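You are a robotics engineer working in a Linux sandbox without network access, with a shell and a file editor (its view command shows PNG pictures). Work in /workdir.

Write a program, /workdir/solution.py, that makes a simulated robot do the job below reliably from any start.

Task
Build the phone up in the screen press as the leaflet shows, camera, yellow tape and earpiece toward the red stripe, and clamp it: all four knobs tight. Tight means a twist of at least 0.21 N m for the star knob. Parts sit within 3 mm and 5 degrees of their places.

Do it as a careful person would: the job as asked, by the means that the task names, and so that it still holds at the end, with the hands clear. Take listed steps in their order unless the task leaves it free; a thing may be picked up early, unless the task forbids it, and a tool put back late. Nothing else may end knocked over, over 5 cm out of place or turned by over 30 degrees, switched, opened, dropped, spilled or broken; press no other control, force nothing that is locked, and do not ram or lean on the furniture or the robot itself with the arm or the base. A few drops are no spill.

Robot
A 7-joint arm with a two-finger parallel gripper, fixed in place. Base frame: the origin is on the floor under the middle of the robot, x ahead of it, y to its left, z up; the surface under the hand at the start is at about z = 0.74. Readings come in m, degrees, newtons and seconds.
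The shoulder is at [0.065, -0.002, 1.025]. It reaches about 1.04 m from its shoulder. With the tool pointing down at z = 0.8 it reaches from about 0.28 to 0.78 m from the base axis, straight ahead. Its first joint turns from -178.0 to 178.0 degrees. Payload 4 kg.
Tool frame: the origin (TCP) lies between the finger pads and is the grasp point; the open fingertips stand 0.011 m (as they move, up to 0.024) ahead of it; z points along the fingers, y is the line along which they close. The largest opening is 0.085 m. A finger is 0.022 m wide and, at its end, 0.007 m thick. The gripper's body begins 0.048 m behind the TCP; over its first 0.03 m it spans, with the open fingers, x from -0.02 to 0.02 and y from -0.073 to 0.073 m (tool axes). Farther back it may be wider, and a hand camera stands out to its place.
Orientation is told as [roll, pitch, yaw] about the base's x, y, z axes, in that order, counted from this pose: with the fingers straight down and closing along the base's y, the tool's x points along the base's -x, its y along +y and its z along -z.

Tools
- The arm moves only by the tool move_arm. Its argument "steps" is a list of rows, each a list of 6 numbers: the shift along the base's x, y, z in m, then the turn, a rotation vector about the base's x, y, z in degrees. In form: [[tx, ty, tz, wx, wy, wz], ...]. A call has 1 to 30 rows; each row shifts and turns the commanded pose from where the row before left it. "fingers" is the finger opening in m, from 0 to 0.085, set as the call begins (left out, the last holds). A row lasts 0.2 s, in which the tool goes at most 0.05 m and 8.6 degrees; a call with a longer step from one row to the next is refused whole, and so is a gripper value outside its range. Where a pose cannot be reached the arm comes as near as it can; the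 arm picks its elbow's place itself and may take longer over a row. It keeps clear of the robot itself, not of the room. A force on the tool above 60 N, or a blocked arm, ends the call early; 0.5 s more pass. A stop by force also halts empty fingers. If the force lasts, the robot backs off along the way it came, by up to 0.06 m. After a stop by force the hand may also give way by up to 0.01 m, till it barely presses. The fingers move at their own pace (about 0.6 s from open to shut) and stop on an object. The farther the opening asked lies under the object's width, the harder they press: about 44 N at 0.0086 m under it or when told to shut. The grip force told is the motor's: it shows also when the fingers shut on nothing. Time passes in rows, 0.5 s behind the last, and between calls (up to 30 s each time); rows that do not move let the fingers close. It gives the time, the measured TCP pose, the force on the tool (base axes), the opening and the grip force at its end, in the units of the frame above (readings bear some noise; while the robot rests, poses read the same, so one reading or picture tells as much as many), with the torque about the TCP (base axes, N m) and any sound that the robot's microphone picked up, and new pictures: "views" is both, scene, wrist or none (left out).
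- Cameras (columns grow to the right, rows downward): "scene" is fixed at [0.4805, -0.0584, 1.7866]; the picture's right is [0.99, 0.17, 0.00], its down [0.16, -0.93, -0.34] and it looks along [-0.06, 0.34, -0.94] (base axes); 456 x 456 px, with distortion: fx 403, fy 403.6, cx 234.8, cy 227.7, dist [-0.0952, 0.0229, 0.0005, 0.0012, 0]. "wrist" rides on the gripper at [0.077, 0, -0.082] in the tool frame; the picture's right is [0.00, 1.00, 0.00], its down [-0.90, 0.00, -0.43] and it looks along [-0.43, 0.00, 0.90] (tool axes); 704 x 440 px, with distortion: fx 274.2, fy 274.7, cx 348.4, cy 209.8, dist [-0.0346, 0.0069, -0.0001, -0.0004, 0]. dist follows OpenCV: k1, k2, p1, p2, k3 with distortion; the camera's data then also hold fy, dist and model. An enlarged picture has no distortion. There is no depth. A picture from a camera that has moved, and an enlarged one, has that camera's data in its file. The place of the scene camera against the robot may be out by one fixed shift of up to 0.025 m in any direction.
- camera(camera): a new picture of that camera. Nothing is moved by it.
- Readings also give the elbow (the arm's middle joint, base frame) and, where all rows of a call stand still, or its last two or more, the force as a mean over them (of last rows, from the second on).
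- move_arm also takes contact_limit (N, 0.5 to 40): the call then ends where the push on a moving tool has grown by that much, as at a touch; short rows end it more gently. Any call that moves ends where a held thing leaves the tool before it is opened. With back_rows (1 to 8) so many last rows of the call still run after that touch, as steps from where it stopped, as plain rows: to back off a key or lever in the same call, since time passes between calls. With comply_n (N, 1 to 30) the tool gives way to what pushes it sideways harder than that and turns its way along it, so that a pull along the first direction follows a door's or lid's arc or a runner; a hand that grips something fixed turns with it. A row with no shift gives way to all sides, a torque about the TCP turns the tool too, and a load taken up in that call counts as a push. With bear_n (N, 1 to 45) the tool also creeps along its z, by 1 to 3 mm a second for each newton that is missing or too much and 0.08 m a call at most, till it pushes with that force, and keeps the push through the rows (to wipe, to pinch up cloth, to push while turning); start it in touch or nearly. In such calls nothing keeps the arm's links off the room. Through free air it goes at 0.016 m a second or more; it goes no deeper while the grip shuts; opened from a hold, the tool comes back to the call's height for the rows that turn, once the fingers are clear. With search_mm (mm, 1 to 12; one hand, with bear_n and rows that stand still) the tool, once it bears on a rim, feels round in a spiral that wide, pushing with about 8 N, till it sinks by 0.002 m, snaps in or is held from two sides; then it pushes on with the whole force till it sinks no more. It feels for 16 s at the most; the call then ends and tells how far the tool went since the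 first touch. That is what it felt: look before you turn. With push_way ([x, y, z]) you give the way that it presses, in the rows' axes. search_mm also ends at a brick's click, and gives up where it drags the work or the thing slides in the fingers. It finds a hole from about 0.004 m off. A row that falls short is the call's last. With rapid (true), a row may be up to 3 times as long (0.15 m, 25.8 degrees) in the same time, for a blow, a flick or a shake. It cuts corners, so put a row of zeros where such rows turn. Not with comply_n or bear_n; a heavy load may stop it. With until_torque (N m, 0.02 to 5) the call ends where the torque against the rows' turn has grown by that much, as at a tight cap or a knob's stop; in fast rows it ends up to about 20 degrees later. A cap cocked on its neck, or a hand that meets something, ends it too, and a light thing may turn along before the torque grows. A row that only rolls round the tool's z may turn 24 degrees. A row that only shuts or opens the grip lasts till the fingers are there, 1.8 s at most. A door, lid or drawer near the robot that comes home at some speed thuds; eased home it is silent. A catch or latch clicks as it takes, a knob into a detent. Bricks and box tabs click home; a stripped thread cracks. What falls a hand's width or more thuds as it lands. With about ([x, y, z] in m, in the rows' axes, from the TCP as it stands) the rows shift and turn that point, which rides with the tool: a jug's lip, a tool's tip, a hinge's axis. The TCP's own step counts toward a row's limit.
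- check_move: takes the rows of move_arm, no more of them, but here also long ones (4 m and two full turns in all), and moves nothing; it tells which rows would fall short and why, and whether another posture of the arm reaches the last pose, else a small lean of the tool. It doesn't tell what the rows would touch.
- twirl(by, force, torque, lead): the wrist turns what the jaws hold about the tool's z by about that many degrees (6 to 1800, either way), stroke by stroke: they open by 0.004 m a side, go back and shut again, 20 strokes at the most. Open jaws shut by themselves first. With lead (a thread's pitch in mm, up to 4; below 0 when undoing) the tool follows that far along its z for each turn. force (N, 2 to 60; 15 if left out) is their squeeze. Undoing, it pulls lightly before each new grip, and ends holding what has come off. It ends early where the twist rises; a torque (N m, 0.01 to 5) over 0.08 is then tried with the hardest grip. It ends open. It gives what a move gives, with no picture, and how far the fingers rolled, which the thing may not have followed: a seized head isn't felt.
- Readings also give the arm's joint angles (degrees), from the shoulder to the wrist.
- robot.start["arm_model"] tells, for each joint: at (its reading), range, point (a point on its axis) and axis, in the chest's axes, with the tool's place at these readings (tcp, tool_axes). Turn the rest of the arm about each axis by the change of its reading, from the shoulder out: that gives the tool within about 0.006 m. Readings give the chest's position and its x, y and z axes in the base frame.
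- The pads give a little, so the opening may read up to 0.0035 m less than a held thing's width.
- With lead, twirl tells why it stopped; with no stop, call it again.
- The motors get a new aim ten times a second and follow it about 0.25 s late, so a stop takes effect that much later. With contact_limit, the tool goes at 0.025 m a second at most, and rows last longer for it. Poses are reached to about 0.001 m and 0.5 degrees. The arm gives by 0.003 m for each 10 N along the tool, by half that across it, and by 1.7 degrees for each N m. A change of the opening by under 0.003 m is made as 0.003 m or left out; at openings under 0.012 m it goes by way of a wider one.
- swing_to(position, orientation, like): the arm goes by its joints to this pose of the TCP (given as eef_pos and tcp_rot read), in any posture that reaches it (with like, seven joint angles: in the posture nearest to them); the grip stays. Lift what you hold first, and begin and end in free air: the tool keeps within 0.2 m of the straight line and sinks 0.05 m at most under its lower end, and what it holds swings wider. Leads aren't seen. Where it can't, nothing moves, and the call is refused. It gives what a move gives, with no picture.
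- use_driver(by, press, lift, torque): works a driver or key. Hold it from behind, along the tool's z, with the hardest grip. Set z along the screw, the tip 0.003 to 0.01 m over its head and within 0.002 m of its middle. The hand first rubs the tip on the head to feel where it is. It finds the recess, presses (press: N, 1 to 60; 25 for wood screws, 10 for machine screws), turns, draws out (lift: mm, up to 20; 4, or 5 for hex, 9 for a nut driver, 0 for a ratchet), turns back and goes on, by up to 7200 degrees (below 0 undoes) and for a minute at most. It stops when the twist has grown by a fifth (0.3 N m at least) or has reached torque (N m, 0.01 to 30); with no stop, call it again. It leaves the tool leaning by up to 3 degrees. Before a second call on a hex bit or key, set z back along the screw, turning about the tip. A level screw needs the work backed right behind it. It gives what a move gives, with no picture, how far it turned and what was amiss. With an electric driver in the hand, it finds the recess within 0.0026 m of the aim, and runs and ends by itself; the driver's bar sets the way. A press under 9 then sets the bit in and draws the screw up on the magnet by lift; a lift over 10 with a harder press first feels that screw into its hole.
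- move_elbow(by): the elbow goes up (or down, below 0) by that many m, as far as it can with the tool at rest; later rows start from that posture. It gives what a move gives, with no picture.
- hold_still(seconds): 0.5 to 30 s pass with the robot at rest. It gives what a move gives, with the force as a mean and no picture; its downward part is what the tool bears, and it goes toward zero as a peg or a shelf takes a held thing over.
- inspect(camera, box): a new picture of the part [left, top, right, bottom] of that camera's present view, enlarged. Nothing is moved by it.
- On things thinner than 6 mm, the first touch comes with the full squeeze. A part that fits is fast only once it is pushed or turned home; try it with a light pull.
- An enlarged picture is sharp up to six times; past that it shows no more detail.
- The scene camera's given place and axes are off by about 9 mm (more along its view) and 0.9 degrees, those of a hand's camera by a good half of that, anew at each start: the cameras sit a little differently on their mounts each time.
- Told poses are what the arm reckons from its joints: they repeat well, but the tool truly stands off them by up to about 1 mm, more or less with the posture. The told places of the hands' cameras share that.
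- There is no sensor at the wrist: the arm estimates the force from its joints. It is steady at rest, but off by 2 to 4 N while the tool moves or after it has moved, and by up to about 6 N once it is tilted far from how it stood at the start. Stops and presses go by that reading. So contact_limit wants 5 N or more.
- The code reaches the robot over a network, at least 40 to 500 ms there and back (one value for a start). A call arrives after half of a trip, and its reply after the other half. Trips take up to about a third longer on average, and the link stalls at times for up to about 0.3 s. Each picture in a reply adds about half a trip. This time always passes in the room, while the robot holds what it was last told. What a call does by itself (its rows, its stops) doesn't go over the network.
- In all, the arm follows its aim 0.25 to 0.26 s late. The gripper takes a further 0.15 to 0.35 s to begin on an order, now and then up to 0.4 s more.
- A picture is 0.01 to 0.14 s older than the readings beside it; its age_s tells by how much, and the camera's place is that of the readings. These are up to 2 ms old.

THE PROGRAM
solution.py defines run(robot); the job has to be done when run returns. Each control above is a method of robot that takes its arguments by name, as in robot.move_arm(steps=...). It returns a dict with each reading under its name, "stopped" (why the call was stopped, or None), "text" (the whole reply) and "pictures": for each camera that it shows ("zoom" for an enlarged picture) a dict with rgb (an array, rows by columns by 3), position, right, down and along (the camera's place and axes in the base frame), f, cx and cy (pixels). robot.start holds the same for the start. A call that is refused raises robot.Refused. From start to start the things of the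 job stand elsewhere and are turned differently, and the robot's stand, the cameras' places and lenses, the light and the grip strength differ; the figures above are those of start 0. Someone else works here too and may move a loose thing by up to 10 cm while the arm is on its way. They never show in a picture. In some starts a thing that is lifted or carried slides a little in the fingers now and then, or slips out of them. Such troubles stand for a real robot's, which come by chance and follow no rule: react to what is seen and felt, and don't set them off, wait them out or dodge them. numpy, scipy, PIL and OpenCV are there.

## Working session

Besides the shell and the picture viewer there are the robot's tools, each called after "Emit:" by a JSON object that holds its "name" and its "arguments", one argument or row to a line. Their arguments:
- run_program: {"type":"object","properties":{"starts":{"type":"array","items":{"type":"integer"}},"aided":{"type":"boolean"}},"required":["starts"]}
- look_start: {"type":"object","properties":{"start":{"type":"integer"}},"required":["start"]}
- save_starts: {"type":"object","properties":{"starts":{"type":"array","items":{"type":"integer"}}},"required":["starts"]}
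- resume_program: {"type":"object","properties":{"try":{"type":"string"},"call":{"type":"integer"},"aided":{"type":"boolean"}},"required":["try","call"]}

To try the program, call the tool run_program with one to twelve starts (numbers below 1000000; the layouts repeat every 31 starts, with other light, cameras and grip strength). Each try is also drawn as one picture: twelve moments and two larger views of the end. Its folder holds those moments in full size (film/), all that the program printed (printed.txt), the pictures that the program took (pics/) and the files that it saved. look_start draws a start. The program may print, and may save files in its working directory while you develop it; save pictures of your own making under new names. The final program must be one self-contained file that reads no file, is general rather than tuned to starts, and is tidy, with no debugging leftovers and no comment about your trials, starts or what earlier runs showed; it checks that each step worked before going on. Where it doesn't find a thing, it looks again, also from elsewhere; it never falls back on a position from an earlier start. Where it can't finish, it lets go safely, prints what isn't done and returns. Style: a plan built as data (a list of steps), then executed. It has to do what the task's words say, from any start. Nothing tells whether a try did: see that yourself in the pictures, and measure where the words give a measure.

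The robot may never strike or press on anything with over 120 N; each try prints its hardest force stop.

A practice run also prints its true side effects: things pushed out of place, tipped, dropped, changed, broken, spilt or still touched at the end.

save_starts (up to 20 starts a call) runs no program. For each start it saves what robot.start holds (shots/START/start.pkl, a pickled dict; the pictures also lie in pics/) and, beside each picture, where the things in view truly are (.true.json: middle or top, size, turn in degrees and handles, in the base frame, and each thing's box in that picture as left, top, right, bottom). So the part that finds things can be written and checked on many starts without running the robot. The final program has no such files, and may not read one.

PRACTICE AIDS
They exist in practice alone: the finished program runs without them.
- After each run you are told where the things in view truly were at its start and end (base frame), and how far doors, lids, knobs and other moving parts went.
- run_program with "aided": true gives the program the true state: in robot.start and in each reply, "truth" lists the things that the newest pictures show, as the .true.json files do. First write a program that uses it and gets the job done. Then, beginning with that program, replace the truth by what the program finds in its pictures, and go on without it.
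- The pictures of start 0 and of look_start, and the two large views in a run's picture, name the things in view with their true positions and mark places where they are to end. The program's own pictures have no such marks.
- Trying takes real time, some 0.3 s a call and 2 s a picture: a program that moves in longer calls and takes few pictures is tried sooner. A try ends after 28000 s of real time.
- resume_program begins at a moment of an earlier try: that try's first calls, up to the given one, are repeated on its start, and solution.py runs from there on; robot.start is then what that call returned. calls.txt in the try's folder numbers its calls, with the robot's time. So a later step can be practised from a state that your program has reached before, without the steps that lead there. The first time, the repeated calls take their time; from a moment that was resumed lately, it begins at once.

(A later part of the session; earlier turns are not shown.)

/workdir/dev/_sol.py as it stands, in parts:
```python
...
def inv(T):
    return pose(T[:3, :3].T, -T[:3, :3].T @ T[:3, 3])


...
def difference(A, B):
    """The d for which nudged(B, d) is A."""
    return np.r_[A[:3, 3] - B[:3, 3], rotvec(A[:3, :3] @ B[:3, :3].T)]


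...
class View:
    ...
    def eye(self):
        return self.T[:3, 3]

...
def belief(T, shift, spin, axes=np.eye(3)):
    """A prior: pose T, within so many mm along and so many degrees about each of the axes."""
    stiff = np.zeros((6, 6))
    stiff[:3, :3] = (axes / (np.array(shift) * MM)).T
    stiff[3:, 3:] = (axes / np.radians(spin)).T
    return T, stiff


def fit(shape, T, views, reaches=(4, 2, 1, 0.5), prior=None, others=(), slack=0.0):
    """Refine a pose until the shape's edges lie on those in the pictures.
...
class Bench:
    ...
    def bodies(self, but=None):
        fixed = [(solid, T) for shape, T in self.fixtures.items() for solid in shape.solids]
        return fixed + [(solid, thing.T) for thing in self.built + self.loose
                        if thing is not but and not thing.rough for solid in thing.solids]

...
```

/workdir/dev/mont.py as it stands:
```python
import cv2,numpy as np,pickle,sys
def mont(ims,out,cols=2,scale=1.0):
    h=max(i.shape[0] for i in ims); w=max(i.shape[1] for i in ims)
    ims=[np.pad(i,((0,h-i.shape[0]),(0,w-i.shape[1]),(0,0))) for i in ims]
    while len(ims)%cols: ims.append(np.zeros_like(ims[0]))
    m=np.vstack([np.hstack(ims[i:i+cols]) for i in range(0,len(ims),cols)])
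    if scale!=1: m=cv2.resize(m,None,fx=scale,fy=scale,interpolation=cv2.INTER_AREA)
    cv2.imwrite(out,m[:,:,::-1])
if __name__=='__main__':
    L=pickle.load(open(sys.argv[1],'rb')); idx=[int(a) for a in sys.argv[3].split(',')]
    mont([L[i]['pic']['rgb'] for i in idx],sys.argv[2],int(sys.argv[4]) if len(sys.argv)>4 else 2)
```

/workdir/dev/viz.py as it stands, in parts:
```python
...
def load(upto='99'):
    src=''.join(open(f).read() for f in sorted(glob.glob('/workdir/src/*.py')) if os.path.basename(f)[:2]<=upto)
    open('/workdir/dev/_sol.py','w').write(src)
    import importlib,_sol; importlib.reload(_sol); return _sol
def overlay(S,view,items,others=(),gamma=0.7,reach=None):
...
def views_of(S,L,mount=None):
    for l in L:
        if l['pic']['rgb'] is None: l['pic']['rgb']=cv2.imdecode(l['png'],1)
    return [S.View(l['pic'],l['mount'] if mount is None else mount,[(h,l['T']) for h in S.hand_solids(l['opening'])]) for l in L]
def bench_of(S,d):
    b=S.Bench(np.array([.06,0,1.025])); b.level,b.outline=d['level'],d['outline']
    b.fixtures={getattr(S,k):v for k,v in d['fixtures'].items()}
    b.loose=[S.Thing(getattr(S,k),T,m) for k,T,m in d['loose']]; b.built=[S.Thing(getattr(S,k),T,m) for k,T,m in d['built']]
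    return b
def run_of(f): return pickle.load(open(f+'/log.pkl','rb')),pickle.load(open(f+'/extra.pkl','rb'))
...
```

```bash
cd /workdir; cat src/75_choose.py src/80_work.py
```

```text
# ---------------------------------------------------------------- choosing a grip

APPROACH, STEEPEST = 0.035, 53
WIDE_PLAY, NARROW_PLAY = 12 * MM, 6 * MM


@dataclass
class Move:
    """How a part is picked up, and where it goes: to its seat, or down again to be gripped anew."""
    grip: np.ndarray
    width: float
    play: float
    goal: np.ndarray
    final: bool


def headroom(T, openings, obstacles):
    """How far a tool pose must be raised for the hand to be clear of the obstacles."""
    points = apply(T, np.vstack([hand_skin(opening) for opening in openings]))
    return next((by for by in np.arange(0, 20, 0.5) * MM if clearance(points + by * Z, obstacles, MM) > 0.7 * MM), np.inf)


class Chooser:
    """Chooses the move that takes a measured part nearest to its seat."""

    def __init__(self, chain, bench, thing, step):
        self.chain, self.bench, self.thing, self.step = chain, bench, thing, step
        self.firm, self.movable = bench.firm(thing), bench.movable(thing)
        self.spots = bench.bare_spots(thing)

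    def reached(self, T, way):
        return all(self.chain.posture(shifted(T, share * way), 1) is not None for share in (0, 1))

    @staticmethod
    def swept(T, width, play, way):
        opened = apply(T, hand_skin(width + play))
        return np.vstack([apply(T, hand_skin(width))] + [opened + share * way for share in (0, 0.25, 0.5, 1)])

    def picking(self, grip, width):
        """What it costs to pick the part up by a grip, and how far to open; None if it cannot be done."""
        T = self.thing.T @ grip
        way, options = -APPROACH * T[:3, 2], []
        failed = sum(4 for other in self.bench.failed_grips if np.less(apart(T, other), (0.012, 20)).all())
        if self.reached(T, way):
            for cost, play in ((0, WIDE_PLAY), (0.5, NARROW_PLAY)):
                points = self.swept(T, width, play, way)
                if clearance(points, self.firm, 2 * MM) > 0.9 * MM:
                    crowded = 2 - clearance(points, self.movable, 2 * MM) / MM
                    options.append((cost + failed + crowded, play))
                    if crowded < 0.01:
                        break
        return min(options, default=None)

    def seating(self, grip, width):
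        """A seat for the part, turned so that the hand can set it in by this grip, or None."""
        goals = [place @ flat(0, 0, 0, yaw) for place in self.bench.vacant(self.step) for yaw in self.step.yaws]
        goals = [goal for goal in goals if self.reached(goal @ grip, 0.05 * Z)]
        for goal in sorted(goals, key=lambda goal: np.abs(self.chain.posture(goal @ grip)[4:7:2]).sum()):
            if self.thing.shape in FLAT_PARTS:
                if headroom(goal @ grip, (width, width + NARROW_PLAY), self.firm) < min(self.step.entry + 9, 15) * MM:
                    return goal
            elif clearance(self.swept(goal @ grip, width, NARROW_PLAY, 0.03 * Z), self.firm + self.movable, 2 * MM) > 1.2 * MM:
                return goal

    def resting(self, grip, width, up, height):
        """A pose over a bare spot, with this direction up, that the hand can let the part go in, or None.

        The part lies crosswise to the arm there, since the hand leans best to its sides.
        """
        shape, R = self.thing.shape, aligning(up, Z)
        across = heading(R @ (Z if abs(up[2]) < 0.93 else grip[:3, 2]))
        for spot, side in product(self.spots, (90, -90, 65, -65)):
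            turned = turn(Z, heading(spot - self.bench.shoulder) + side - across) @ R
            goal = pose(turned, np.r_[(spot - turned @ shape.middle)[:2], spot[2] + height])
            way = -APPROACH * (goal @ grip)[:3, 2]
            if self.reached(goal @ grip, way) and clearance(
                    self.swept(goal @ grip, width, NARROW_PLAY, way), self.firm + self.movable, 2 * MM) > 0.9 * MM:
                return goal

    def candidates(self, grips):
        """Rows of a cost, a grip's index, the part's direction that is to be up and its height when let go."""
        shape, T = self.thing.shape, self.thing.T
        floor = min(self.bench.ground(self.thing.middle + 0.015 * way) for way in (X, -X, Y, -Y))
        usable = np.flatnonzero((grips.leans(T[2, :3]) < STEEPEST)
                                & (grips.lowest(T[2, :3], NARROW_PLAY) > floor - T[2, 3] + 0.9 * MM))
        grips = grips[usable]
        base = grips.weakness + (grips.leans(T[2, :3]) / 30) ** 2
        final = grips.leans(Z) < self.step.lean
        if shape is KNOB:
            final &= np.linalg.norm(grips.poses[:, :2, 3], axis=1) < 0.5 * MM
        rows = [np.c_[base + (grips.leans(Z) / 15) ** 2, usable, np.zeros((len(usable), 4))][final]]
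        now = rest_of(shape, T)[1] if shape in RESTS else 0
        for up, count, tumble in set_downs(shape) if shape in RESTS else ():
            touching = -(shape.points @ up).min()
            height = np.maximum(touching, 1.5 * MM - grips.lowest(up, NARROW_PLAY))
            cost = (base + (grips.leans(up) / 30) ** 2 + (height - touching) / (3 * MM) + (tumble / 25) ** 2
                    + 8 + 8 * count + 8 * (count >= now > 0))
            good = (grips.leans(up) < STEEPEST) & (height < touching + 6 * MM)
            rows.append(np.c_[cost, usable, np.tile(up, (len(usable), 1)), height][good])
        rows = np.vstack(rows)
        return rows[rows[:, 0].argsort()]

    def choose(self):
        grips, picks, misses = grips_of(self.thing.shape), {}, Counter()
        least, best = np.inf, None
        for cost, k, *up, height in self.candidates(grips):
            k, final = int(k), not any(up)
            if cost >= least or (best and len(picks) > 2500):
                break
            if k not in picks:
                picks[k] = self.picking(grips.poses[k], grips.widths[k])
            if picks[k] and cost + picks[k][0] < least and misses[k] < 6:
                grip, width = grips.poses[k], grips.widths[k]
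                goal = self.seating(grip, width) if final else self.resting(grip, width, np.array(up), height)
                misses[k] += goal is None
                if goal is not None:
                    least, best = cost + picks[k][0], Move(grip, width, picks[k][1], goal, final)
        if not best:
            raise Trouble('the part cannot be gripped where it lies')
        return best


# ---------------------------------------------------------------- picking up and setting in

SQUEEZE, YIELD = 9 * MM, 0.3 * MM


@dataclass
class Held:
    """A part in the fingers: its pose in the tool's frame, and the tool's pose where it was picked up."""
    thing: Thing
    T: np.ndarray
    width: float
    source: np.ndarray
    score: float = 0.0

    @property
    def shape(self):
        return self.thing.shape


class Handler(Finder):
    """Picks parts up and puts them down."""

    def pick(self, thing, move):
        """Grip a measured part and lift it."""
        arm, bench, shape = self.arm, self.bench, thing.shape
        arm.fingers(move.width + move.play)
        self.travel(thing.T @ move.grip @ pose(p=-APPROACH * Z))
        prior = belief(thing.T, (2, 2, 0.03), (0.03, 0.03, 0.03 if shape is SPACER else 2))
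        result = locate(shape, thing.T, [self.close_up(thing)], 4, prior, bench.bodies(thing))
        if result.score < 0.4 or apart(result.T, thing.T)[0] > 3 * MM:
            raise Trouble('the part is not where it was')
        thing.T = result.T
        T = thing.T @ move.grip
        arm.line(T @ pose(p=-10 * MM * Z), 0.01, contact_limit=10)
        arm.line(T, 2 * MM, contact_limit=8)
        if apart(arm.T, T)[0] > 2 * MM:
            arm.line(T @ pose(p=-APPROACH * Z))
            raise Trouble('the fingers met something on their way to the part')
        arm.fingers(move.width - SQUEEZE)
        off = difference(inv(arm.T) @ thing.T, inv(move.grip)) * [1, 0, 1, 0, 1, 0]
        self.held = Held(thing, nudged(inv(move.grip), off), move.width, arm.T)
        bench.loose.remove(thing)
        self.regard()
        arm.shift(0.03 * Z, 0.01)

    def regard(self):
        """Measure how the part sits in the fingers; tells how far it has slid in them.

        One picture shows well where a part is across the line of sight, but poorly how far off
        it is. So its height is taken as it was, unless it has slid, and then it has slid downward.
        """
        arm, held = self.arm, self.held
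        if abs(arm.opening - held.width + 1.5 * MM) > 3.5 * MM:
            raise Slip('the part is not in the fingers')
        arm.rest()
        shape, large = SQUASHED_PAD if held.shape is PAD else held.shape, held.shape in FLAT_PARTS
        view = arm.zoom(apply(arm.T @ held.T, shape.points), 0.012)
        T, across = arm.T @ held.T, arm.T[:3, 1]
        ahead = unit(np.cross(across, Z))
        axes = np.column_stack([ahead, across, np.cross(ahead, across)])
        spins = (0.15, 0.1, 1) if large else (0.3, 0.7, 0.7)
        result = locate(shape, T, [view], 4, belief(T, (3, 1, 0.03), spins, axes), axes=axes.T[:2])
        slid = held.score and (abs((result.T - T)[:3, 3] @ ahead) > 1 * MM or result.score < 0.7 * held.score)
        if slid or result.score < 0.3:
            prior = belief(T, (2 if large else 0.3, 1, 5), (1, 15, 2), axes)
            result = max([result] * (result.score > held.score + 0.1) + [
                locate(shape, nudged(T, np.r_[axes[:, 2] * sunk * MM, across * np.radians(tip)]), [view], 6, prior,
                       axes=axes.T[:2]) for sunk in (0, -4, -8, 4) for tip in (0, -7, 7)], key=lambda result: result.score)
        if result.score < 0.3:
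            raise Trouble('the part does not sit in the fingers as it should')
        held.T, held.score = inv(arm.T) @ result.T, result.score
        return apart(result.T, T)[0]

    def let_go(self, way=None):
        arm, held = self.arm, self.held
        held.thing.T, self.held = arm.T @ held.T, None
        arm.fingers(max(held.width + NARROW_PLAY, arm.opening))
        arm.shift(-APPROACH * arm.T[:3, 2] if way is None else way, 0.008)

    def lay_down(self, T):
        """Lower the hand to a pose, or till the part touches, and leave the part there to be measured anew."""
        arm, thing = self.arm, self.held.thing
        arm.line(shifted(T, 9 * MM * Z), 0.005)
        arm.line(T, 1 * MM, contact_limit=5)
        self.let_go()
        if thing.shape in SMALL_PARTS:
            thing.T, thing.measured, thing.doubt = pose(p=thing.middle), False, -1.0
        self.bench.loose.append(thing)

    def set_down(self, goal):
        """Put the held part on a bare spot."""
        self.travel(shifted(goal @ inv(self.held.T), 0.02 * Z))
        self.regard()
        self.lay_down(goal @ inv(self.held.T))

    def put_back(self):
        """Return the held part to where it was picked up."""
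        arm, source = self.arm, self.held.source
        arm.shift(Z * max(self.bench.level + 0.115 - arm.T[2, 3], 0), 0.01)
        self.travel(shifted(source, 0.03 * Z))
        self.lay_down(source)

    def look_after(self, thing):
        """Look where a part has got to that has left the fingers."""
        bench, place = self.bench, apply(thing.T, thing.shape.middle)
        if thing.shape in FLAT_PARTS:
            thing.T, thing.doubt = shifted(thing.T, Z * (bench.ground(place) - thing.T[2, 3])), -1.0
            bench.loose.append(thing)
        else:
            self.travel(self.viewpoint(np.r_[place[:2], bench.level], (0.28, 0.24)))
            bench.refresh([self.arm.picture()], place, 0.22)


# ---------------------------------------------------------------- setting parts in

class Worker(Handler):
    """Does the steps of the plan."""

    def sight(self, guide):
        """A picture of the press or of a part built in, and that thing's pose as the camera sees it from here."""
        view = self.arm.zoom(apply(guide.T, guide.shape.points))
        others = [(solid, thing.T) for thing in self.bench.built if thing is not guide for solid in thing.solids]
        others += placed(self.held.shape, self.arm.T @ self.held.T) if self.held else []
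        result = fit(guide.shape, guide.T, [view], (2.5, 1.5, 0.8, 0.5),
                     belief(guide.T, (1, 1, 0.2), (0.05, 0.05, 0.3)), others)
        return view, result.T if result.score > 0.5 else guide.T

    def bring(self, step, goal):
        """Carry the held part over its seat. The phone's parts stay low and pass between the studs."""
        arm, held, press = self.arm, self.held, self.bench.press
        if held.shape in PHONE_PARTS:
            side = np.sign(apply(inv(press), arm.T[:3, 3])[0])
            gate = pose(goal[:3, :3], apply(press, [side * (0.05 + held.shape.points[:, 0].max()), 0, 0.033]))
            self.travel(gate @ inv(held.T))
            self.regard()
            arm.line(shifted(goal, Z * (gate - goal)[2, 3]) @ inv(held.T), 0.015)
        else:
            self.travel(shifted(goal @ inv(held.T), (step.entry + 18) * MM * Z))

    def line_up(self, step, goal):
        """Hold the part right over its seat; tells the tool's pose at the seat and how high it must stay over that."""
        arm, bench, held = self.arm, self.bench, self.held
        guide = next((thing for thing in bench.built if thing.shape is step.guide), Thing(PRESS, bench.press))
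        for count in range(6):
            self.regard()
            T = self.sight(guide)[1] @ inv(guide.T) @ goal @ inv(held.T)
            drop = step.thread * MM
            if held.shape in FLAT_PARTS:
                drop = headroom(T, (arm.opening, held.width + NARROW_PLAY), bench.firm())
            if drop == np.inf:
                raise Trouble('the hand has no room at the seat')
            over = shifted(T, max((step.entry + 3.5) * MM, drop) * Z)
            if count and arm.misses(over) < (0.4 + 0.1 * count) * step.margin * MM and abs((over - arm.T)[2, 3]) < 1.5 * MM:
                break
            arm.settle(over, 0.35 * step.margin * MM)
        return T, drop

    def lower(self, level, push):
        """Sink to a level in short steps, giving way to a sloping rim; tells how far over it the hand was held up."""
        arm, give = self.arm, push * YIELD
        while True:
            lag = arm.T[:3, 3] - arm.aim[:3, 3]
            left = arm.aim[2, 3] - level + give
            if lag[2] > max(give, 2 * MM):
                arm.rest()
                lag = arm.T[:3, 3] - arm.aim[:3, 3]
            if lag[2] > max(give, 2 * MM) or left < 1 * MM:
                return arm.T[2, 3] - level
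            aside = lag * [1, 1, 0] * (lag[2] > 1.2 * MM)
            if not arm.shift(aside - min(left, 2.5 * MM) * Z, 1.3 * MM):
                return arm.T[2, 3] - level

    def set_in(self, step, goal):
        """Lower the held part into its seat and let it go."""
        arm, held = self.arm, self.held
        self.bring(step, goal)
        for _ in range(4):
            T, drop = self.line_up(step, goal)
            level, allowed = T[2, 3] + drop, max(0.4 * (step.entry * MM - drop), 2.5 * MM)
            push = step.push if drop <= step.thread * MM else 0
            if self.lower(level, push) > allowed and held.shape not in PHONE_PARTS:
                arm.rows([REST] * 3, bear_n=10, search_mm=3)
                self.lower(level, push)
            self.regard()
            if (arm.T @ held.T - goal)[2, 3] - drop < allowed:
                break
            arm.shift(Z * (T[2, 3] + (step.entry + 8) * MM - arm.aim[2, 3]), 0.004)
        else:
            raise Trouble('the part does not go into its seat')
        if step.thread:
            self.twirl((step.thread - 0.8) / LEAD * 360, 0.08)
        self.let_go(0.04 * Z)

    def twirl(self, degrees, torque):
        """Screw a knob down; tells whether the twist rose to the torque, and how far the fingers rolled."""
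        arm = self.arm
        reading = arm.note(arm.robot.twirl(by=float(np.clip(degrees, 6, 1800)), force=15, torque=torque, lead=LEAD))
        arm.aim = arm.T
        return 'twist' in str(reading['stopped']), abs(reading.get('fingers rolled', degrees))

    def inspect(self, thing, step, goal):
        """Measure a part that was let go over its seat; tells whether it sits in it, or None if it is not seen there."""
        bench, shape, views = self.bench, thing.shape, []
        starts = [goal] if shape is not KNOB else [shifted(goal, lift * MM * Z) for lift in (1, 4, 7)]
        if shape in PHONE_PARTS:
            starts += [nudged(goal, np.r_[way * 2 * MM + Z * step.entry * MM / 2,
                                          np.cross(way, Z) * step.entry * MM / np.ptp(shape.points @ goal[:3, :3].T @ way)])
                       for way in np.r_[goal[:3, :2].T, -goal[:3, :2].T]]
        for count in range(1, 5):
            if count > 1:
                self.travel(self.viewpoint(apply(goal, shape.middle), (0.19, 0.23), views))
            view, press = self.sight(Thing(PRESS, bench.press))
            view.T = bench.press @ inv(press) @ view.T
            views.append(view)
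            if count > 1:
                prior = belief(goal, (3, 3, 3), (5, 5, 60 if shape is KNOB else 3))
                result = max((locate(shape, T, views, 2.5, prior, bench.bodies(thing), SPINS[KNOB] if shape is KNOB else (0,))
                              for T in starts), key=lambda result: result.score)
                aimed = goal @ flat(0, 0, 0, heading((inv(goal) @ result.T)[:3, 0]) if step.yaws is ANY_YAW else 0)
                off = apply(result.T, shape.points) - apply(aimed, shape.points)
                high = off[:, 2].max() / MM - 0.6 * step.thread
                self.seen = result, high
                if result.score > 0.5 and np.linalg.norm(off[:, :2], axis=1).max() < 3 * MM and high < 1.8:
                    thing.T = shifted(aimed, (result.T - goal)[:3, 3] * [1, 1, shape is KNOB])
                    return True
                if result.score > 0.5 and count > 2:
                    thing.T = result.T
                    return False

    def coax(self, thing, goal):
        """Press on a flat part that rides on a rim, and draw it along into its seat."""
        arm, bench = self.arm, self.bench
        top = apply(thing.T, thing.shape.middle * [1, 1, 2])
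        arm.fingers(0)
        options = [pose(goal[:3, :3] @ turn(Z, yaw) @ DOWN, top + Z * fingertip(0)) for yaw in range(0, 360, 90)]
        options = [T for T in options if arm.chain.posture(T, 1) is not None]
        T = max(options, key=lambda T: clearance(apply(T, hand_skin(0)), boxes(PRESS.solids[3:], bench.press), 0.01)
                - 1e-5 * np.abs(arm.chain.posture(T) - arm.joints).max())
        self.travel(shifted(T, 0.05 * Z))
        arm.line(shifted(T, 4 * MM * Z), 0.01, contact_limit=8)
        arm.line(shifted(T, -4 * MM * Z), 1 * MM, contact_limit=5)
        d = difference(goal, thing.T)
        way = (d[:3] + unit(d[:3] * [1, 1, 0]) * 1.5 * MM) * [1, 1, 0]
        arm.rows(rows_between(arm.aim, nudged(arm.aim, np.r_[way, 0, 0, d[5]]), 0.7 * MM, 1) + [REST] * 2, bear_n=7)
        arm.shift(0.05 * Z, 0.008)
        arm.fingers(0.06)

    def check(self, thing, step, goal):
        """See to it that a part sits in its seat, and list it as built in."""
        bench = self.bench
        guide = next((other for other in bench.built if other.shape is step.guide), None)
        if guide:
            goal = guide.T @ inv(bench.press) @ goal
        for tries in range(4, -1, -1):
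            thing.T = goal
            bench.built.append(thing)
            seated = self.inspect(thing, step, goal)
            if seated:
                return
            if seated is None or thing.shape not in PHONE_PARTS or not tries:
                break
            self.coax(thing, goal)
            bench.built.remove(thing)
        bench.built.remove(thing)
        if seated is None:
            self.look_after(thing)
        else:
            bench.loose.append(thing)
        raise Trouble('the part does not sit in its seat')

    def advance(self, step):
        """Take one part of a step to its seat, or to where it can be gripped better."""
        thing = self.find(step.shape)
        thing.doubt += 0.3
        move = Chooser(self.arm.chain, self.bench, thing, step).choose()
        self.bench.failed_grips.append(thing.T @ move.grip)
        try:
            self.pick(thing, move)
            self.bench.failed_grips.pop()
            if not move.final:
                return self.set_down(move.goal)
            self.set_in(step, move.goal)
        except Slip:
            if self.held:
                self.let_go(0.05 * Z)
            if not move.final or gap(thing.T[:3, 3], move.goal[:3, 3]) > 0.015:
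                self.look_after(thing)
                raise
        self.check(thing, step, move.goal)

    def free_hand(self):
        if self.held:
            thing = self.held.thing
            try:
                self.put_back()
            except Slip:
                self.let_go(0.05 * Z)
                self.look_after(thing)

    def fit_parts(self, step):
        troubles = 0
        while self.bench.vacant(step):
            try:
                self.advance(step)
            except Trouble as trouble:
                print(f'{step.name}: {trouble}')
                troubles += 1
                self.free_hand()
                if troubles > 7 or 'nowhere' in str(trouble):
                    raise

    def turn_knob(self, knob, degrees, torque):
        """Turn a knob that sits on its stud; tells whether it held against the torque."""
        arm = self.arm
        T = pose(turn(Z, heading(self.outward(knob.middle)) - 90) @ DOWN, apply(knob.T, [0, 0, 5 * MM + fingertip(0.0285)]))
        arm.fingers(0.042)
        self.travel(shifted(T, 0.03 * Z))
        arm.line(T, 0.005, contact_limit=10)
        if apart(arm.T, T)[0] > 3 * MM:
            arm.shift(0.03 * Z)
            raise Trouble('the fingers met something on their way to the knob')
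        held, rolled = self.twirl(degrees, torque)
        arm.shift(0.03 * Z, 0.01)
        return held and rolled < 25

    def clamp(self, step):
        bench = self.bench
        seats = [bench.press @ step.knobs.seats[k] for k in (0, 2, 1, 3)]
        knobs = [min(bench.built, key=lambda thing: (thing.shape is not KNOB, apart(thing.T, T)[0])) for T in seats]
        turns = [step.turn + max((knob.T - T)[2, 3] / MM - 0.8, 0) / LEAD * 360 for knob, T in zip(knobs, seats)]
        for _ in range(12):
            if all([self.turn_knob(knob, degrees, step.torque) for knob, degrees in zip(knobs, turns)]):
                return
            turns = [step.turn] * 4
        raise Trouble('the knobs do not get tight')

    def do(self, step):
        {Fitting: self.fit_parts, Clamping: self.clamp}[type(step)](step)
```

```bash
cd /workdir; cat dev/build.sh dev/rec.py dev/t4.py dev/t7.py dev/mkres.py dev/viz.py dev/r1.py dev/r2.py; ls runs | tail -30
```

```text
#!/bin/bash
cd /workdir; cat src/*.py "$@" > solution.py; python3 -m py_compile solution.py && wc -l solution.py
import pickle,time as _time,os as _os
LOG=[]
TAG=['']
NAMES={id(v):k for k,v in list(globals().items()) if isinstance(v,Shape)}
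np.set_printoptions(suppress=True,precision=2,linewidth=170)
def show(T): return '%s yaw %.1f tilt %.1f'%(np.round(T[:3,3]*1000,1),heading(T[:3,0]),angle(T[:3,2],Z))
def sd(A,B):
    d=difference(inv(B)@A,np.eye(4)); return '%s %s'%(np.round(d[:3]*1000,2),np.round(np.degrees(d[3:]),1))
def dump_bench(b):
    th=lambda t:(NAMES[id(t.shape)],t.T,t.measured)
    return dict(level=b.level,outline=b.outline,fixtures={NAMES[id(k)]:v for k,v in b.fixtures.items()},loose=[th(t) for t in b.loose],built=[th(t) for t in b.built],spots=b.spots)
def save(**extra):
    pickle.dump(LOG,open('log.pkl','wb')); pickle.dump(dict(extra,reads=READS,start=W[0].arm.robot.start),open('extra.pkl','wb'))
W=[None]
_view=Arm.view
def _logged(self,picture):
    v=_view(self,picture); w=W[0]; ok,enc=cv2.imencode('.png',picture['rgb'])
    LOG.append(dict(pic=dict(picture,rgb=None),png=enc,T=self.T,opening=self.opening,mount=self.mount,tag=TAG[0],t=self.reading['t'],call=CALLS[0],
                    bench=w and dict(dump_bench(w.bench),spots=None),held=w and w.held and (NAMES[id(w.held.shape)],w.held.T)))
    v.n=len(LOG)-1; return v
Arm.view=_logged
CALLS=[0]
READS=[]
class Spy:
    def __init__(s,r): s.r=r; s.start=r.start; s.Refused=r.Refused; s.truth=None
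    def __getattr__(s,n):
        def call(**k):
            try: o=getattr(s.r,n)(**k)
            except s.Refused as e: print('   REFUSED',n,e); raise
            finally: CALLS[0]+=1
            READS.append((CALLS[0],n,k,{a:b for a,b in o.items() if a!='pictures'}))
            if o.get('truth'): s.truth=o['truth']
            if n=='twirl' or o.get('stopped') or k.get('bear_n') or 'sound' in o:
                print('   #%d'%CALLS[0],n,{a:b for a,b in k.items() if a not in ('steps','position','orientation','like')},'->',o.get('stopped'),np.array(o['eef_pos'])*1e3,'F',o['wrist_force'],'M',o['wrist_torque'],'op %.1f'%(o['opening']*1e3),o.get('sound',''),{a:b for a,b in o.items() if a in ('fingers rolled','strokes')} or '')
            return o
        return call
def _wrap(cls,name,after=None):
    f=getattr(cls,name)
    def g(self,*a,**k):
        old=TAG[0]; TAG[0]=name; pre=(W[0].held.T.copy() if W[0].held else None)
        try: r=f(self,*a,**k)
        finally: TAG[0]=old
        if after: print(' %s #%d p%d'%(name,CALLS[0],len(LOG)-1),after(self,a,r,pre))
        return r
    setattr(cls,name,g)
LAST=[None]
_fit=fit
def fit(*a,**k):
    LAST[0]=_fit(*a,**k); return LAST[0]
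def _nm(t): return NAMES[id(t.shape)]
_wrap(Worker,'sweep'); _wrap(Worker,'calibrate',lambda s,a,r,p:show(s.bench.press))
_wrap(Worker,'examine_small',lambda s,a,r,p:'%s %s %s'%(_nm(a[0]),r,show(a[0].T)))
_wrap(Worker,'examine_flat',lambda s,a,r,p:'%s %s %s %.2f'%(_nm(a[0]),r,show(a[0].T),LAST[0].score))
_wrap(Chooser,'choose',lambda s,a,m,p:'w%.0f+%.0f %.0f>%.0f %s'%(m.width*1e3,m.play*1e3,angle((s.thing.T@m.grip)[:3,2],-Z),angle((m.goal@m.grip)[:3,2],-Z),'seat' if m.final else 'down '+show(m.goal)))
_wrap(Worker,'pick',lambda s,a,r,p:'op %.1f grip %.0f'%(s.arm.opening*1e3,s.arm.reading['gripper_force']))
def _rg(s,a,r,p):
    d=np.r_[(apply(s.held.T,s.held.shape.middle)-apply(p,s.held.shape.middle))*1e3,np.degrees(difference(s.held.T,p)[3:])]
    return '%s%.2f %s'%('SLID ' if abs(d[2])>0.8 or abs(d[4])>2 else '',s.held.score,d)
_wrap(Worker,'regard',_rg)
_wrap(Worker,'sight',lambda s,a,r,p:'%.2f %s'%(LAST[0].score,sd(r[1],a[0].T)))
_wrap(Worker,'inspect',lambda s,a,r,p:'%s %.2f high %.1f %s'%(r,s.seen[0].score,s.seen[1],sd(s.seen[0].T,a[2])))
_wrap(Worker,'coax',lambda s,a,r,p:''); _wrap(Worker,'put_back',lambda s,a,r,p:''); _wrap(Worker,'look_after',lambda s,a,r,p:'')
_wrap(Arm,'settle',lambda s,a,r,p:'%.2f'%(s.misses(a[0])*1e3))
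_let=Worker.let_go
def _let_go(self,*a,**k):
    print(' let_go #%d'%CALLS[0],show(inv(self.bench.press)@self.arm.T@self.held.T),'F',self.arm.force); return _let(self,*a,**k)
Worker.let_go=_let_go
_wrap(Worker,'lower',lambda s,a,r,p:'short %.1f lag %s F %s'%(r*1e3,(s.arm.T[:3,3]-s.arm.aim[:3,3])*1e3,s.arm.force))
def run(robot):
    w=W[0]=Worker(Spy(robot)); t0=_time.time()
    try:
        w.survey()
        for step in PLAN:
            print('==',step.name); w.do(step)
        print('DONE')
    except Trouble as e:
        print('TROUBLE',e)
    except Exception:
        import traceback; print('CRASH',traceback.format_exc())
    finally:
        print('t',w.arm.reading['t'],'real',_time.time()-t0,'cpu',_time.process_time())
        save(bench=dump_bench(w.bench),mount=w.arm.mount,offset=w.arm.offset,camera=w.arm.camera)
        print('\n'*3000)
def run(robot):
    w=resumed(robot); arm=w.arm; P=w.bench.press
    def pr(tag): print(tag,show(inv(P)@arm.T@w.held.T),'lag',(P[:3,:3].T@(arm.T-arm.aim)[:3,3])*1e3,'F',P[:3,:3].T@arm.force,'M',arm.reading['wrist_torque'],'op',arm.opening)
    try:
        step=PLAN[-1]
        thing=w.find(KNOB); m=Chooser(arm.chain,w.bench,thing,step).choose(); print(m.grip)
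        w.pick(thing,m); w.bring(step,m.goal); g=w.sight(step,m.goal); w.regard()
        arm.settle(shifted(g@inv(w.held.T),11*MM*Z)); pr('settled')
        for k in range(7):
            arm.shift(-1*MM*Z,1.3*MM); arm.rest(); pr('down')
        arm.zoom(apply(g,rect(-22,22,-22,22,10)))
        for k in range(5):
            o=arm.note(arm.robot.twirl(by=720,force=15,torque=0.3,lead=1.25)); arm.aim=arm.T; print(o['text']); pr('twirl')
            arm.zoom(apply(g,rect(-22,22,-22,22,10)))
        arm.shift(0.04*Z)
    finally:
        save(bench=dump_bench(w.bench),mount=w.arm.mount); print('\n'*3000)
# mkres.py RUN CALL -> dev/_state.py : state of the program at that call
import sys,pickle,base64,zlib,glob,re,os
import numpy as np
run=glob.glob('/workdir/runs/%s*'%sys.argv[1])[0]; call=int(sys.argv[2])
L=pickle.load(open(run+'/log.pkl','rb')); E=pickle.load(open(run+'/extra.pkl','rb'))
n=int(re.search(r'start(\d+)',run).group(1))
st=E.get('start') or pickle.load(open('/workdir/shots/%d/start.pkl'%n,'rb'))
st=dict(st); pic=dict(st['pictures']['wrist']); pic['rgb']=np.zeros_like(pic['rgb']); st['pictures']={'wrist':pic}
l=next((l for l in L if l['call']>call),L[-1])
d=dict(start=st,bench=dict(l['bench'],spots=E['bench']['spots']),held=l['held'],mount=l['mount'],call=call,offset=E['offset'],camera=E['camera'])
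print(l['tag'],l['call'],l['held'] and l['held'][0],[t[0] for t in d['bench']['built']],[t[0] for t in d['bench']['loose']])
open('/workdir/dev/_state.py','w').write('''
import base64,zlib
STATE=pickle.loads(zlib.decompress(base64.b64decode(%r)))
def resumed(robot,width=None):
    spy=Spy(robot); spy.start=STATE['start']; w=W[0]=Worker(spy); b,d=w.bench,STATE['bench']; G=globals()
    b.level,b.outline,b.spots=d['level'],d['outline'],d['spots']
    b.fixtures={G[k]:v for k,v in d['fixtures'].items()}
    b.loose=[Thing(G[k],T,m) for k,T,m in d['loose']]; b.built=[Thing(G[k],T,m) for k,T,m in d['built']]
    w.arm.mount,w.arm.offset,w.arm.camera=STATE['mount'],STATE['offset'],STATE['camera']; CALLS[0]=STATE['call']; w.arm.rest(); w.arm.aim=w.arm.T
    if STATE['held']: w.held=Held(Thing(G[STATE['held'][0]],w.arm.T@STATE['held'][1],True),STATE['held'][1],width or w.arm.opening,w.arm.T)
    return w
'''%base64.b64encode(zlib.compress(pickle.dumps(d))).decode())
import cv2,numpy as np,pickle,glob,os,sys
sys.path.insert(0,'/workdir/dev')
from mont import mont
def load(upto='99'):
    src=''.join(open(f).read() for f in sorted(glob.glob('/workdir/src/*.py')) if os.path.basename(f)[:2]<=upto)
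    open('/workdir/dev/_sol.py','w').write(src)
    import importlib,_sol; importlib.reload(_sol); return _sol
def overlay(S,view,items,others=(),gamma=0.7,reach=None):
    im=np.ascontiguousarray((255*(view.rgb/255.)**gamma).astype('u1'))
    for shape,T in items:
        p,px,n,t=S.edges_in_view(shape,T,view,others)
        for a,b in zip(px,n):
            cv2.circle(im,tuple(np.int32(a*16)),14,(0,255,0),-1,cv2.LINE_AA,4)
        if reach:
            m=S.match(shape,T,view,reach*1e-3,others); e=m.errors(T)*m.scale
            for a,b,k,w in zip(px,n,e,m.weights):
                if w<0.15: cv2.circle(im,tuple(np.int32(a*16)),24,(255,0,255),-1,cv2.LINE_AA,4)
                else: cv2.line(im,tuple(np.int32(a*16)),tuple(np.int32((a-b*k)*16)),(255,0,0),1,cv2.LINE_AA,4)
    return im
def rectify(S,view,T,x0,x1,y0,y1,z,res=8,grid=10):
    xs=np.arange(x0,x1,1/res); ys=np.arange(y1,y0,-1/res); A,B=np.meshgrid(xs,ys)
    im=view.sample(view.rgb,view.project(S.apply(T,np.stack([A,B,0*A+z],-1)*1e-3)))
    im=np.ascontiguousarray((255*(im/255.)**0.7).astype('u1'))
    if grid:
        for g in range(int(np.ceil(x0/grid))*grid,int(x1),grid):
            u=int(round((g-x0)*res)); im[::4,u]=(255,255,0); cv2.putText(im,str(g),(u+1,10),0,.35,(255,0,0))
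        for g in range(int(np.ceil(y0/grid))*grid,int(y1),grid):
            u=min(int(round((y1-g)*res)),len(ys)-1); im[u,::4]=(255,255,0); cv2.putText(im,str(g),(0,u-1),0,.35,(255,0,0))
    return im
def views_of(S,L,mount=None):
    for l in L:
        if l['pic']['rgb'] is None: l['pic']['rgb']=cv2.imdecode(l['png'],1)
    return [S.View(l['pic'],l['mount'] if mount is None else mount,[(h,l['T']) for h in S.hand_solids(l['opening'])]) for l in L]
def bench_of(S,d):
    b=S.Bench(np.array([.06,0,1.025])); b.level,b.outline=d['level'],d['outline']
    b.fixtures={getattr(S,k):v for k,v in d['fixtures'].items()}
    b.loose=[S.Thing(getattr(S,k),T,m) for k,T,m in d['loose']]; b.built=[S.Thing(getattr(S,k),T,m) for k,T,m in d['built']]
    return b
def run_of(f): return pickle.load(open(f+'/log.pkl','rb')),pickle.load(open(f+'/extra.pkl','rb'))
COL=np.array([(0,140,120),(200,150,90),(0,0,255),(255,255,0),(255,0,0),(128,128,128),(127,127,127),(-128,-128,-128)],float)
def paint(S,ch): return np.ascontiguousarray(np.clip(np.dstack([ch.shares[p] for p in S.PAINTS])@COL,0,255).astype('u1')[::-1])
import sys; sys.path.insert(0,'dev')
from viz import *
S=load('89'); np.set_printoptions(suppress=True,precision=2,linewidth=170); ims=[]
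for r in ('030_start2','030_start6','030_start8','030_start4','030_start5'):
    L,E=run_of('runs/'+r); ks=[k for k,l in enumerate(L) if l['tag']=='regard'][-2:]
    for k in ks:
        l=L[k]; v=views_of(S,[l])[0]; sh=getattr(S,l['held'][0]); T=l['T']@l['held'][1]; across=l['T'][:3,1]
        ahead=S.unit(np.cross(across,S.Z)); axes=np.column_stack([ahead,across,np.cross(ahead,across)])
        res=S.locate(sh,T,[v],4,S.belief(T,(3,1,.03),(.3,.7,.7),axes),axes=axes.T[:2])
        f2=S.fit(sh,T,[v],(1,.6,.4),S.belief(T,(3,1,.03),(.3,.7,.7),axes))
        print(r,k,'%.2f'%res.score,(res.T-T)[:3,3]@axes*1e3,'direct %.2f'%f2.score,(f2.T-T)[:3,3]@axes*1e3)
    ims.append(overlay(S,v,[(sh,res.T)],reach=.6)); 
    if len(ims)<3: ims.append(overlay(S,v,[(sh,T)],reach=.6))
mont(ims[:6],'dev/m.png',3)
import sys; sys.path.insert(0,'dev')
from viz import *
S=load('89'); np.set_printoptions(suppress=True,precision=2,linewidth=170); ims=[]
L,E=run_of('runs/030_start9')
def sd(A,B):
    d=S.difference(S.inv(B)@A,np.eye(4)); return '%s %s'%(np.round(d[:3]*1000,2),np.round(np.degrees(d[3:]),1))
for ks in ((105,106,107),(108,109,110)):
    b=bench_of(S,L[ks[0]]['bench']); vs=views_of(S,[L[k] for k in ks]); th=b.built[-1]
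    for v in vs:
        r=S.fit(S.PRESS,b.press,[v],(2.5,1.5,.8,.5),S.belief(b.press,(1,1,.2),(.05,.05,.3)),[(s,t.T) for t in b.built for s in t.solids]); v.T=b.press@S.inv(r.T)@v.T
        print(r.score,sd(r.T,b.press),(S.inv(b.press)@v.T)[:3,3]*1e3)
    for n in (2,3):
      for slack in (.4,0):
        r=S.fit(th.shape,th.T,vs[:n],(1.2,.7,.4),S.belief(th.T,(3,3,3),(5,5,3)),b.bodies(th),slack); print(n,slack,'%.2f'%r.score,sd(r.T,th.T))
    r=S.fit(th.shape,th.T,vs,(1.2,.7,.4),S.belief(th.T,(3,3,.03),(.03,.03,3)),b.bodies(th),0); print('level %.2f'%r.score,sd(r.T,th.T))
    for v in vs:
        im=overlay(S,v,[(th.shape,r.T)],b.bodies(th),reach=.7); c=np.int32(v.project(th.middle)); x=np.clip(c[0]-110,0,484); y=np.clip(c[1]-110,0,220)
        ims.append(cv2.resize(im[y:y+220,x:x+220],None,fx=2.8,fy=2.8,interpolation=cv2.INTER_CUBIC))
mont(ims[:6],'dev/m.png',3)
013_start7
014_start0
015_start0
016_start13
016_start3
017_start13
018_start1
018_start13
019_start1
020_start1
021_start1
022_start1
022_start13
022_start2
023_start2
024_start2
025_start2
026_start2
027_start0
027_start1
027_start2
027_start4
028_start2
029_start2
030_start2
030_start4
030_start5
030_start6
030_start8
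030_start9
```

```bash
cd /workdir; ls runs/030_start9 runs/030_start9/film | head -50; ls shots; python3 -c "
import json,glob
f=sorted(glob.glob('shots/0/pics/*.true.json'))
print(f)
d=json.load(open(f[0]))
for t in (d if isinstance(d,list) else d.get('things',d)): print(t)
"
```

```text
runs/030_start9:
calls.txt
extra.pkl
film
film.png
log.pkl
pics
printed.txt
solution.py

runs/030_start9/film:
00_0s.png
01_45s.png
02_73s.png
03_118s.png
04_185s.png
05_242s.png
06_336s.png
07_419s.png
08_600s.png
09_840s.png
10_939s.png
11_1077s.png
0
1
10
11
12
13
14
15
16
17
18
19
2
3
4
5
6
7
8
9
['shots/0/pics/000_scene.true.json', 'shots/0/pics/000_wrist.true.json']
{'name': 'gold phone housing', 'centre': [0.224, 0.453, 0.76], 'size': [0.124, 0.058, 0.008], 'yaw': -53.0, 'tilt': 0, 'foot_top_z': [0.756, 0.764], 'box': [168, 145, 203, 188]}
{'name': 'blue logic board', 'centre': [0.16, 0.588, 0.758], 'size': [0.037, 0.05, 0.004], 'yaw': -53.0, 'tilt': 0, 'foot_top_z': [0.756, 0.76], 'box': [164, 117, 184, 133]}
{'name': 'flat phone battery', 'centre': [0.248, 0.654, 0.758], 'size': [0.057, 0.05, 0.005], 'yaw': -53.0, 'tilt': 0, 'foot_top_z': [0.756, 0.761], 'box': [195, 100, 218, 120]}
{'name': 'new phone screen', 'centre': [0.296, 0.507, 0.758], 'size': [0.124, 0.058, 0.003], 'yaw': -53.0, 'tilt': 0, 'foot_top_z': [0.756, 0.759], 'box': [195, 134, 231, 174]}
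{'name': 'orange pressure pad', 'centre': [0.368, 0.561, 0.76], 'size': [0.124, 0.058, 0.009], 'yaw': -53.0, 'tilt': 0, 'foot_top_z': [0.756, 0.765], 'box': [222, 121, 260, 161]}
{'name': 'blue corner stop', 'centre': [0.686, 0.339, 0.751], 'size': [0.021, 0.021, 0.023], 'yaw': 125.0, 'tilt': 0, 'foot_top_z': [0.74, 0.763], 'box': [337, 223, 347, 234]}
{'name': 'blue corner stop', 'centre': [0.725, -0.015, 0.751], 'size': [0.021, 0.021, 0.023], 'yaw': -98.0, 'tilt': 0, 'foot_top_z': [0.74, 0.763], 'box': [341, 361, 353, 372]}
{'name': 'blue corner stop', 'centre': [0.44, 0.233, 0.746], 'size': [0.021, 0.021, 0.023], 'yaw': -54.0, 'tilt': 43, 'foot_top_z': [0.728, 0.765], 'box': [243, 246, 253, 258]}
{'name': 'blue corner stop', 'centre': [0.728, 0.164, 0.759], 'size': [0.021, 0.021, 0.023], 'yaw': -168.0, 'tilt': 0, 'foot_top_z': [0.748, 0.771], 'box': [350, 289, 361, 298]}
{'name': 'clamp bar', 'centre': [0.624, 0.26, 0.761], 'size': [0.02, 0.12, 0.01], 'yaw': -45.0, 'tilt': 0, 'foot_top_z': [0.756, 0.766], 'box': [298, 236, 338, 268]}
{'name': 'clamp bar', 'centre': [0.663, 0.22, 0.761], 'size': [0.02, 0.12, 0.01], 'yaw': -45.0, 'tilt': 0, 'foot_top_z': [0.756, 0.766], 'box': [312, 252, 352, 285]}
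{'name': 'yellow spacer', 'centre': [0.537, 0.495, 0.745], 'size': [0.019, 0.018, 0.01], 'yaw': -157.0, 'tilt': 0, 'foot_top_z': [0.74, 0.75], 'box': [291, 167, 299, 175]}
{'name': 'yellow spacer', 'centre': [0.615, 0.454, 0.745], 'size': [0.019, 0.018, 0.01], 'yaw': -51.0, 'tilt': 0, 'foot_top_z': [0.74, 0.75], 'box': [316, 184, 324, 191]}
{'name': 'yellow spacer', 'centre': [0.54, 0.049, 0.745], 'size': [0.019, 0.018, 0.01], 'yaw': 53.0, 'tilt': 0, 'foot_top_z': [0.74, 0.75], 'box': [272, 324, 280, 332]}
{'name': 'yellow spacer', 'centre': [0.472, 0.114, 0.745], 'size': [0.019, 0.018, 0.01], 'yaw': 92.0, 'tilt': 0, 'foot_top_z': [0.74, 0.75], 'box': [249, 294, 256, 302]}
{'name': 'star knob', 'centre': [0.893, 0.102, 0.75], 'size': [0.029, 0.029, 0.02], 'yaw': -105.0, 'tilt': 0, 'foot_top_z': [0.74, 0.76], 'box': [410, 322, 423, 334]}
```

```bash
cd /workdir; grep -v '^$' runs/030_start9/printed.txt | tail -60
```

```text
 sight #347 p88 0.97 [0.06 0.39 0.14] [ 0. -0.  0.]
 settle #349 p88 0.19
 regard #350 p89 0.69 [ 0.03  0.02 -0.    0.02 -0.03 -0.01]
 sight #351 p90 0.97 [-0.33  0.37  0.2 ] [ 0. -0.  0.]
 lower #356 p90 short 0.6 lag [-0.15 -0.33  0.17] F [-0.2  0.7  0.1]
 regard #358 p91 0.69 [ 0.01  0.01 -0.   -0.   -0.03  0.  ]
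 let_go #358 [0.1 0.1 5.5] yaw -0.0 tilt 0.2 F [-0.3  0.6  0.1]
 sight #363 p92 0.97 [-0.22  0.23 -0.02] [-0. -0.  0.]
 sight #367 p93 0.99 [ 0.13 -0.13  0.08] [ 0. -0. -0.]
 inspect #367 p93 True 0.96 high 0.7 [ 0.67 -0.4   0.62] [-0.2 -0.  -0.1]
== logic board
 examine_flat #374 p96 BOARD True [165.4 635.7 757.2] yaw -48.0 tilt 0.0 0.92
 choose #374 p96 w37+12 0>0 seat
 regard #385 p98 0.58 [-0.1   0.01 -0.    0.   -0.   -0.28]
 pick #386 p98 op 36.9 grip 35
 regard #390 p99 0.64 [ 0.39 -0.07 -0.    0.   -0.    0.11]
 regard #393 p100 0.57 [-0.12  0.15 -0.   -0.   -0.    0.33]
 sight #394 p101 0.95 [-0.36 -0.19  0.15] [-0.  0. -0.]
 settle #396 p101 0.08
 regard #397 p102 0.53 [ 0.13  0.   -0.    0.   -0.   -0.08]
 sight #398 p103 0.92 [-0.26 -0.37  0.13] [-0.   0.  -0.1]
 lower #398 p103 short 0.3 lag [-0.35 -0.31  0.35] F [ 0.   1.3 -0.7]
 regard #399 p104 0.54 [-0.14 -0.01 -0.    0.   -0.    0.01]
 let_go #399 [39.3 -0.5 15.1] yaw 0.1 tilt 0.2 F [ 0.   1.3 -0.7]
 sight #404 p105 0.98 [ 0.18 -0.12 -0.06] [ 0. -0. -0.]
 sight #407 p106 0.98 [ 0.23  0.11 -0.01] [-0. -0.  0.]
 sight #410 p107 0.99 [-0.09  0.15  0.09] [-0. -0.  0.]
 inspect #410 p107 False 0.71 high 3.0 [ 0.36 -0.14  1.51] [ 1.6 -2.5 -0.4]
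   #416 move_arm {'bear_n': 7} -> None [502.5 403.  787.9] F [0.1, -3.8, 7.3] M [0.15, 0.15, 0.14] op 0.0  
 coax #419 p107 
 sight #421 p108 0.97 [-0.35  0.19 -0.03] [ 0. -0. -0.]
 sight #424 p109 0.98 [ 0.28 -0.36  0.09] [-0. -0. -0.]
 sight #427 p110 0.98 [0.33 0.27 0.1 ] [-0. -0.  0.]
 inspect #427 p110 False 0.69 high 3.6 [-0.16  0.03  1.95] [-0.  -5.2 -0.3]
   #433 move_arm {'bear_n': 7} -> None [501.7 402.7 787.8] F [-1.7, 0.4, 6.5] M [0.11, -0.14, 0.11] op 0.0  
 coax #436 p110 
 sight #438 p111 0.91 [ 0.07 -0.02  0.06] [-0. -0. -0.]
 sight #441 p112 0.98 [-0.43  0.01 -0.02] [ 0. -0. -0.]
 sight #444 p113 0.98 [-0.03  0.21  0.  ] [-0. -0.  0.]
 inspect #444 p113 False 0.73 high 2.0 [ 0.46 -0.65  1.16] [-0.5  1.9 -0. ]
   #450 move_arm {'bear_n': 7} -> None [503.1 402.8 787.7] F [-0.8, -2.8, 8.0] M [-0.06, 0.05, 0.22] op 0.0  
 coax #453 p113 
 sight #455 p114 0.98 [-0.29  0.08 -0.02] [-0. -0. -0.]
 sight #458 p115 0.98 [ 0.21 -0.    0.05] [-0.  0. -0.]
 sight #461 p116 0.98 [0.25 0.15 0.08] [-0. -0.  0.]
 inspect #461 p116 False 0.65 high 3.5 [-0.32  0.28  1.8 ] [-0.2 -5.  -0.2]
   #467 move_arm {'bear_n': 7} -> None [502.2 402.7 787.9] F [-1.0, 0.4, 6.3] M [0.13, -0.08, 0.21] op 0.0  
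 coax #470 p116 
 sight #472 p117 0.92 [ 0.37 -0.09  0.  ] [-0. -0. -0.]
 sight #475 p118 0.99 [-0.12 -0.14 -0.03] [ 0. -0. -0.]
 sight #478 p119 0.97 [0.2  0.35 0.01] [-0. -0.  0.]
 inspect #478 p119 False 0.71 high 2.3 [ 0.45 -0.71  1.31] [-0.5  2.4 -0. ]
logic board: the part does not sit in its seat
 examine_flat #491 p124 BOARD False [560.7 251.9 757.2] yaw -124.5 tilt 0.0 0.00
 examine_flat #525 p136 BOARD False [902.6 377.2 757.2] yaw -124.0 tilt 0.0 0.06
 examine_flat #559 p148 BOARD False [910.6 385.2 757.2] yaw 16.5 tilt 0.0 0.07
 examine_flat #593 p160 BOARD False [903.1 377.7 757.2] yaw -134.0 tilt 0.0 0.07
logic board: the part is nowhere in sight
TROUBLE the part is nowhere in sight
t 1076.4 real 416.66737508773804 cpu 70.59759455
```

```bash
cd /workdir; cat > dev/r3.py <<'E'
import sys; sys.path.insert(0,'dev')
from viz import *
S=load('89'); np.set_printoptions(suppress=True,precision=2,linewidth=170); ims=[]
def sd(A,B):
    d=S.difference(S.inv(B)@A,np.eye(4)); return '%s %s'%(np.round(d[:3]*1000,2),np.round(np.degrees(d[3:]),1))
for r in sorted(glob.glob('runs/02[2-9]*')+glob.glob('runs/030*')):
    try: L,E=run_of(r)
    except Exception: continue
    ks=[k for k,l in enumerate(L) if l['tag']=='pick' and k+1<len(L) and L[k+1]['held'] and L[k+1]['held'][0]=='BOARD']
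    for k in ks[:1]:
        b=bench_of(S,L[k]['bench']); th=[t for t in b.loose if t.shape is S.BOARD][0]
        vs=views_of(S,L[k-2:k+1]); print(r,k,[l['tag'] for l in L[k-2:k+1]],'%.1f'%((th.T[2,3]-b.level)*1e3))
        for n in (2,3):
            f=S.fit(th.shape,th.T,vs[:n],(1.2,.7,.4),S.belief(th.T,(3,3,3),(5,5,3)),b.bodies(th),0.4); print('  ',n,'%.2f'%f.score,sd(f.T,th.T))
        if r.endswith('030_start9'):
            for v in vs: ims.append(overlay(S,v,[(th.shape,f.T)],b.bodies(th),reach=.7))
            for v in vs: ims.append((255*(v.rgb/255.)**.7).astype('u1'))
mont(ims[:6],'dev/m.png',3)
E
python3 dev/r3.py
```

```text
runs/023_start2 66 ['examine_flat', 'examine_flat', 'pick'] 16.0
   2 0.82 [-0.07  0.11  0.84] [-0.1  0.4 -0.1]
   3 0.84 [-0.19  0.09  0.85] [-0.   0.2 -0. ]
runs/027_start0 166 ['examine_flat', 'examine_flat', 'pick'] 16.0
   2 0.84 [-0.02  0.07  0.8 ] [-0.5 -0.  -0.1]
   3 0.87 [0.12 0.17 0.77] [-0.2 -0.  -0.1]
runs/027_start1 114 ['examine_flat', 'examine_flat', 'pick'] 16.0
   2 0.81 [0.05 0.19 1.08] [-0.3  0.1 -0.1]
   3 0.82 [0.   0.3  0.99] [-0.   0.1 -0.1]
runs/027_start2 130 ['examine_flat', 'examine_flat', 'pick'] 16.0
   2 0.83 [-0.07  0.11  0.81] [-0.2  0.5 -0.1]
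   3 0.84 [-0.14  0.13  0.66] [-0.1  0.2 -0. ]
runs/030_start9 97 ['examine_flat', 'examine_flat', 'pick'] 16.0
   2 0.95 [0.04 0.08 1.03] [-0.2  0.1 -0. ]
   3 0.94 [0.04 0.1  1.29] [-0.  0. -0.]
```

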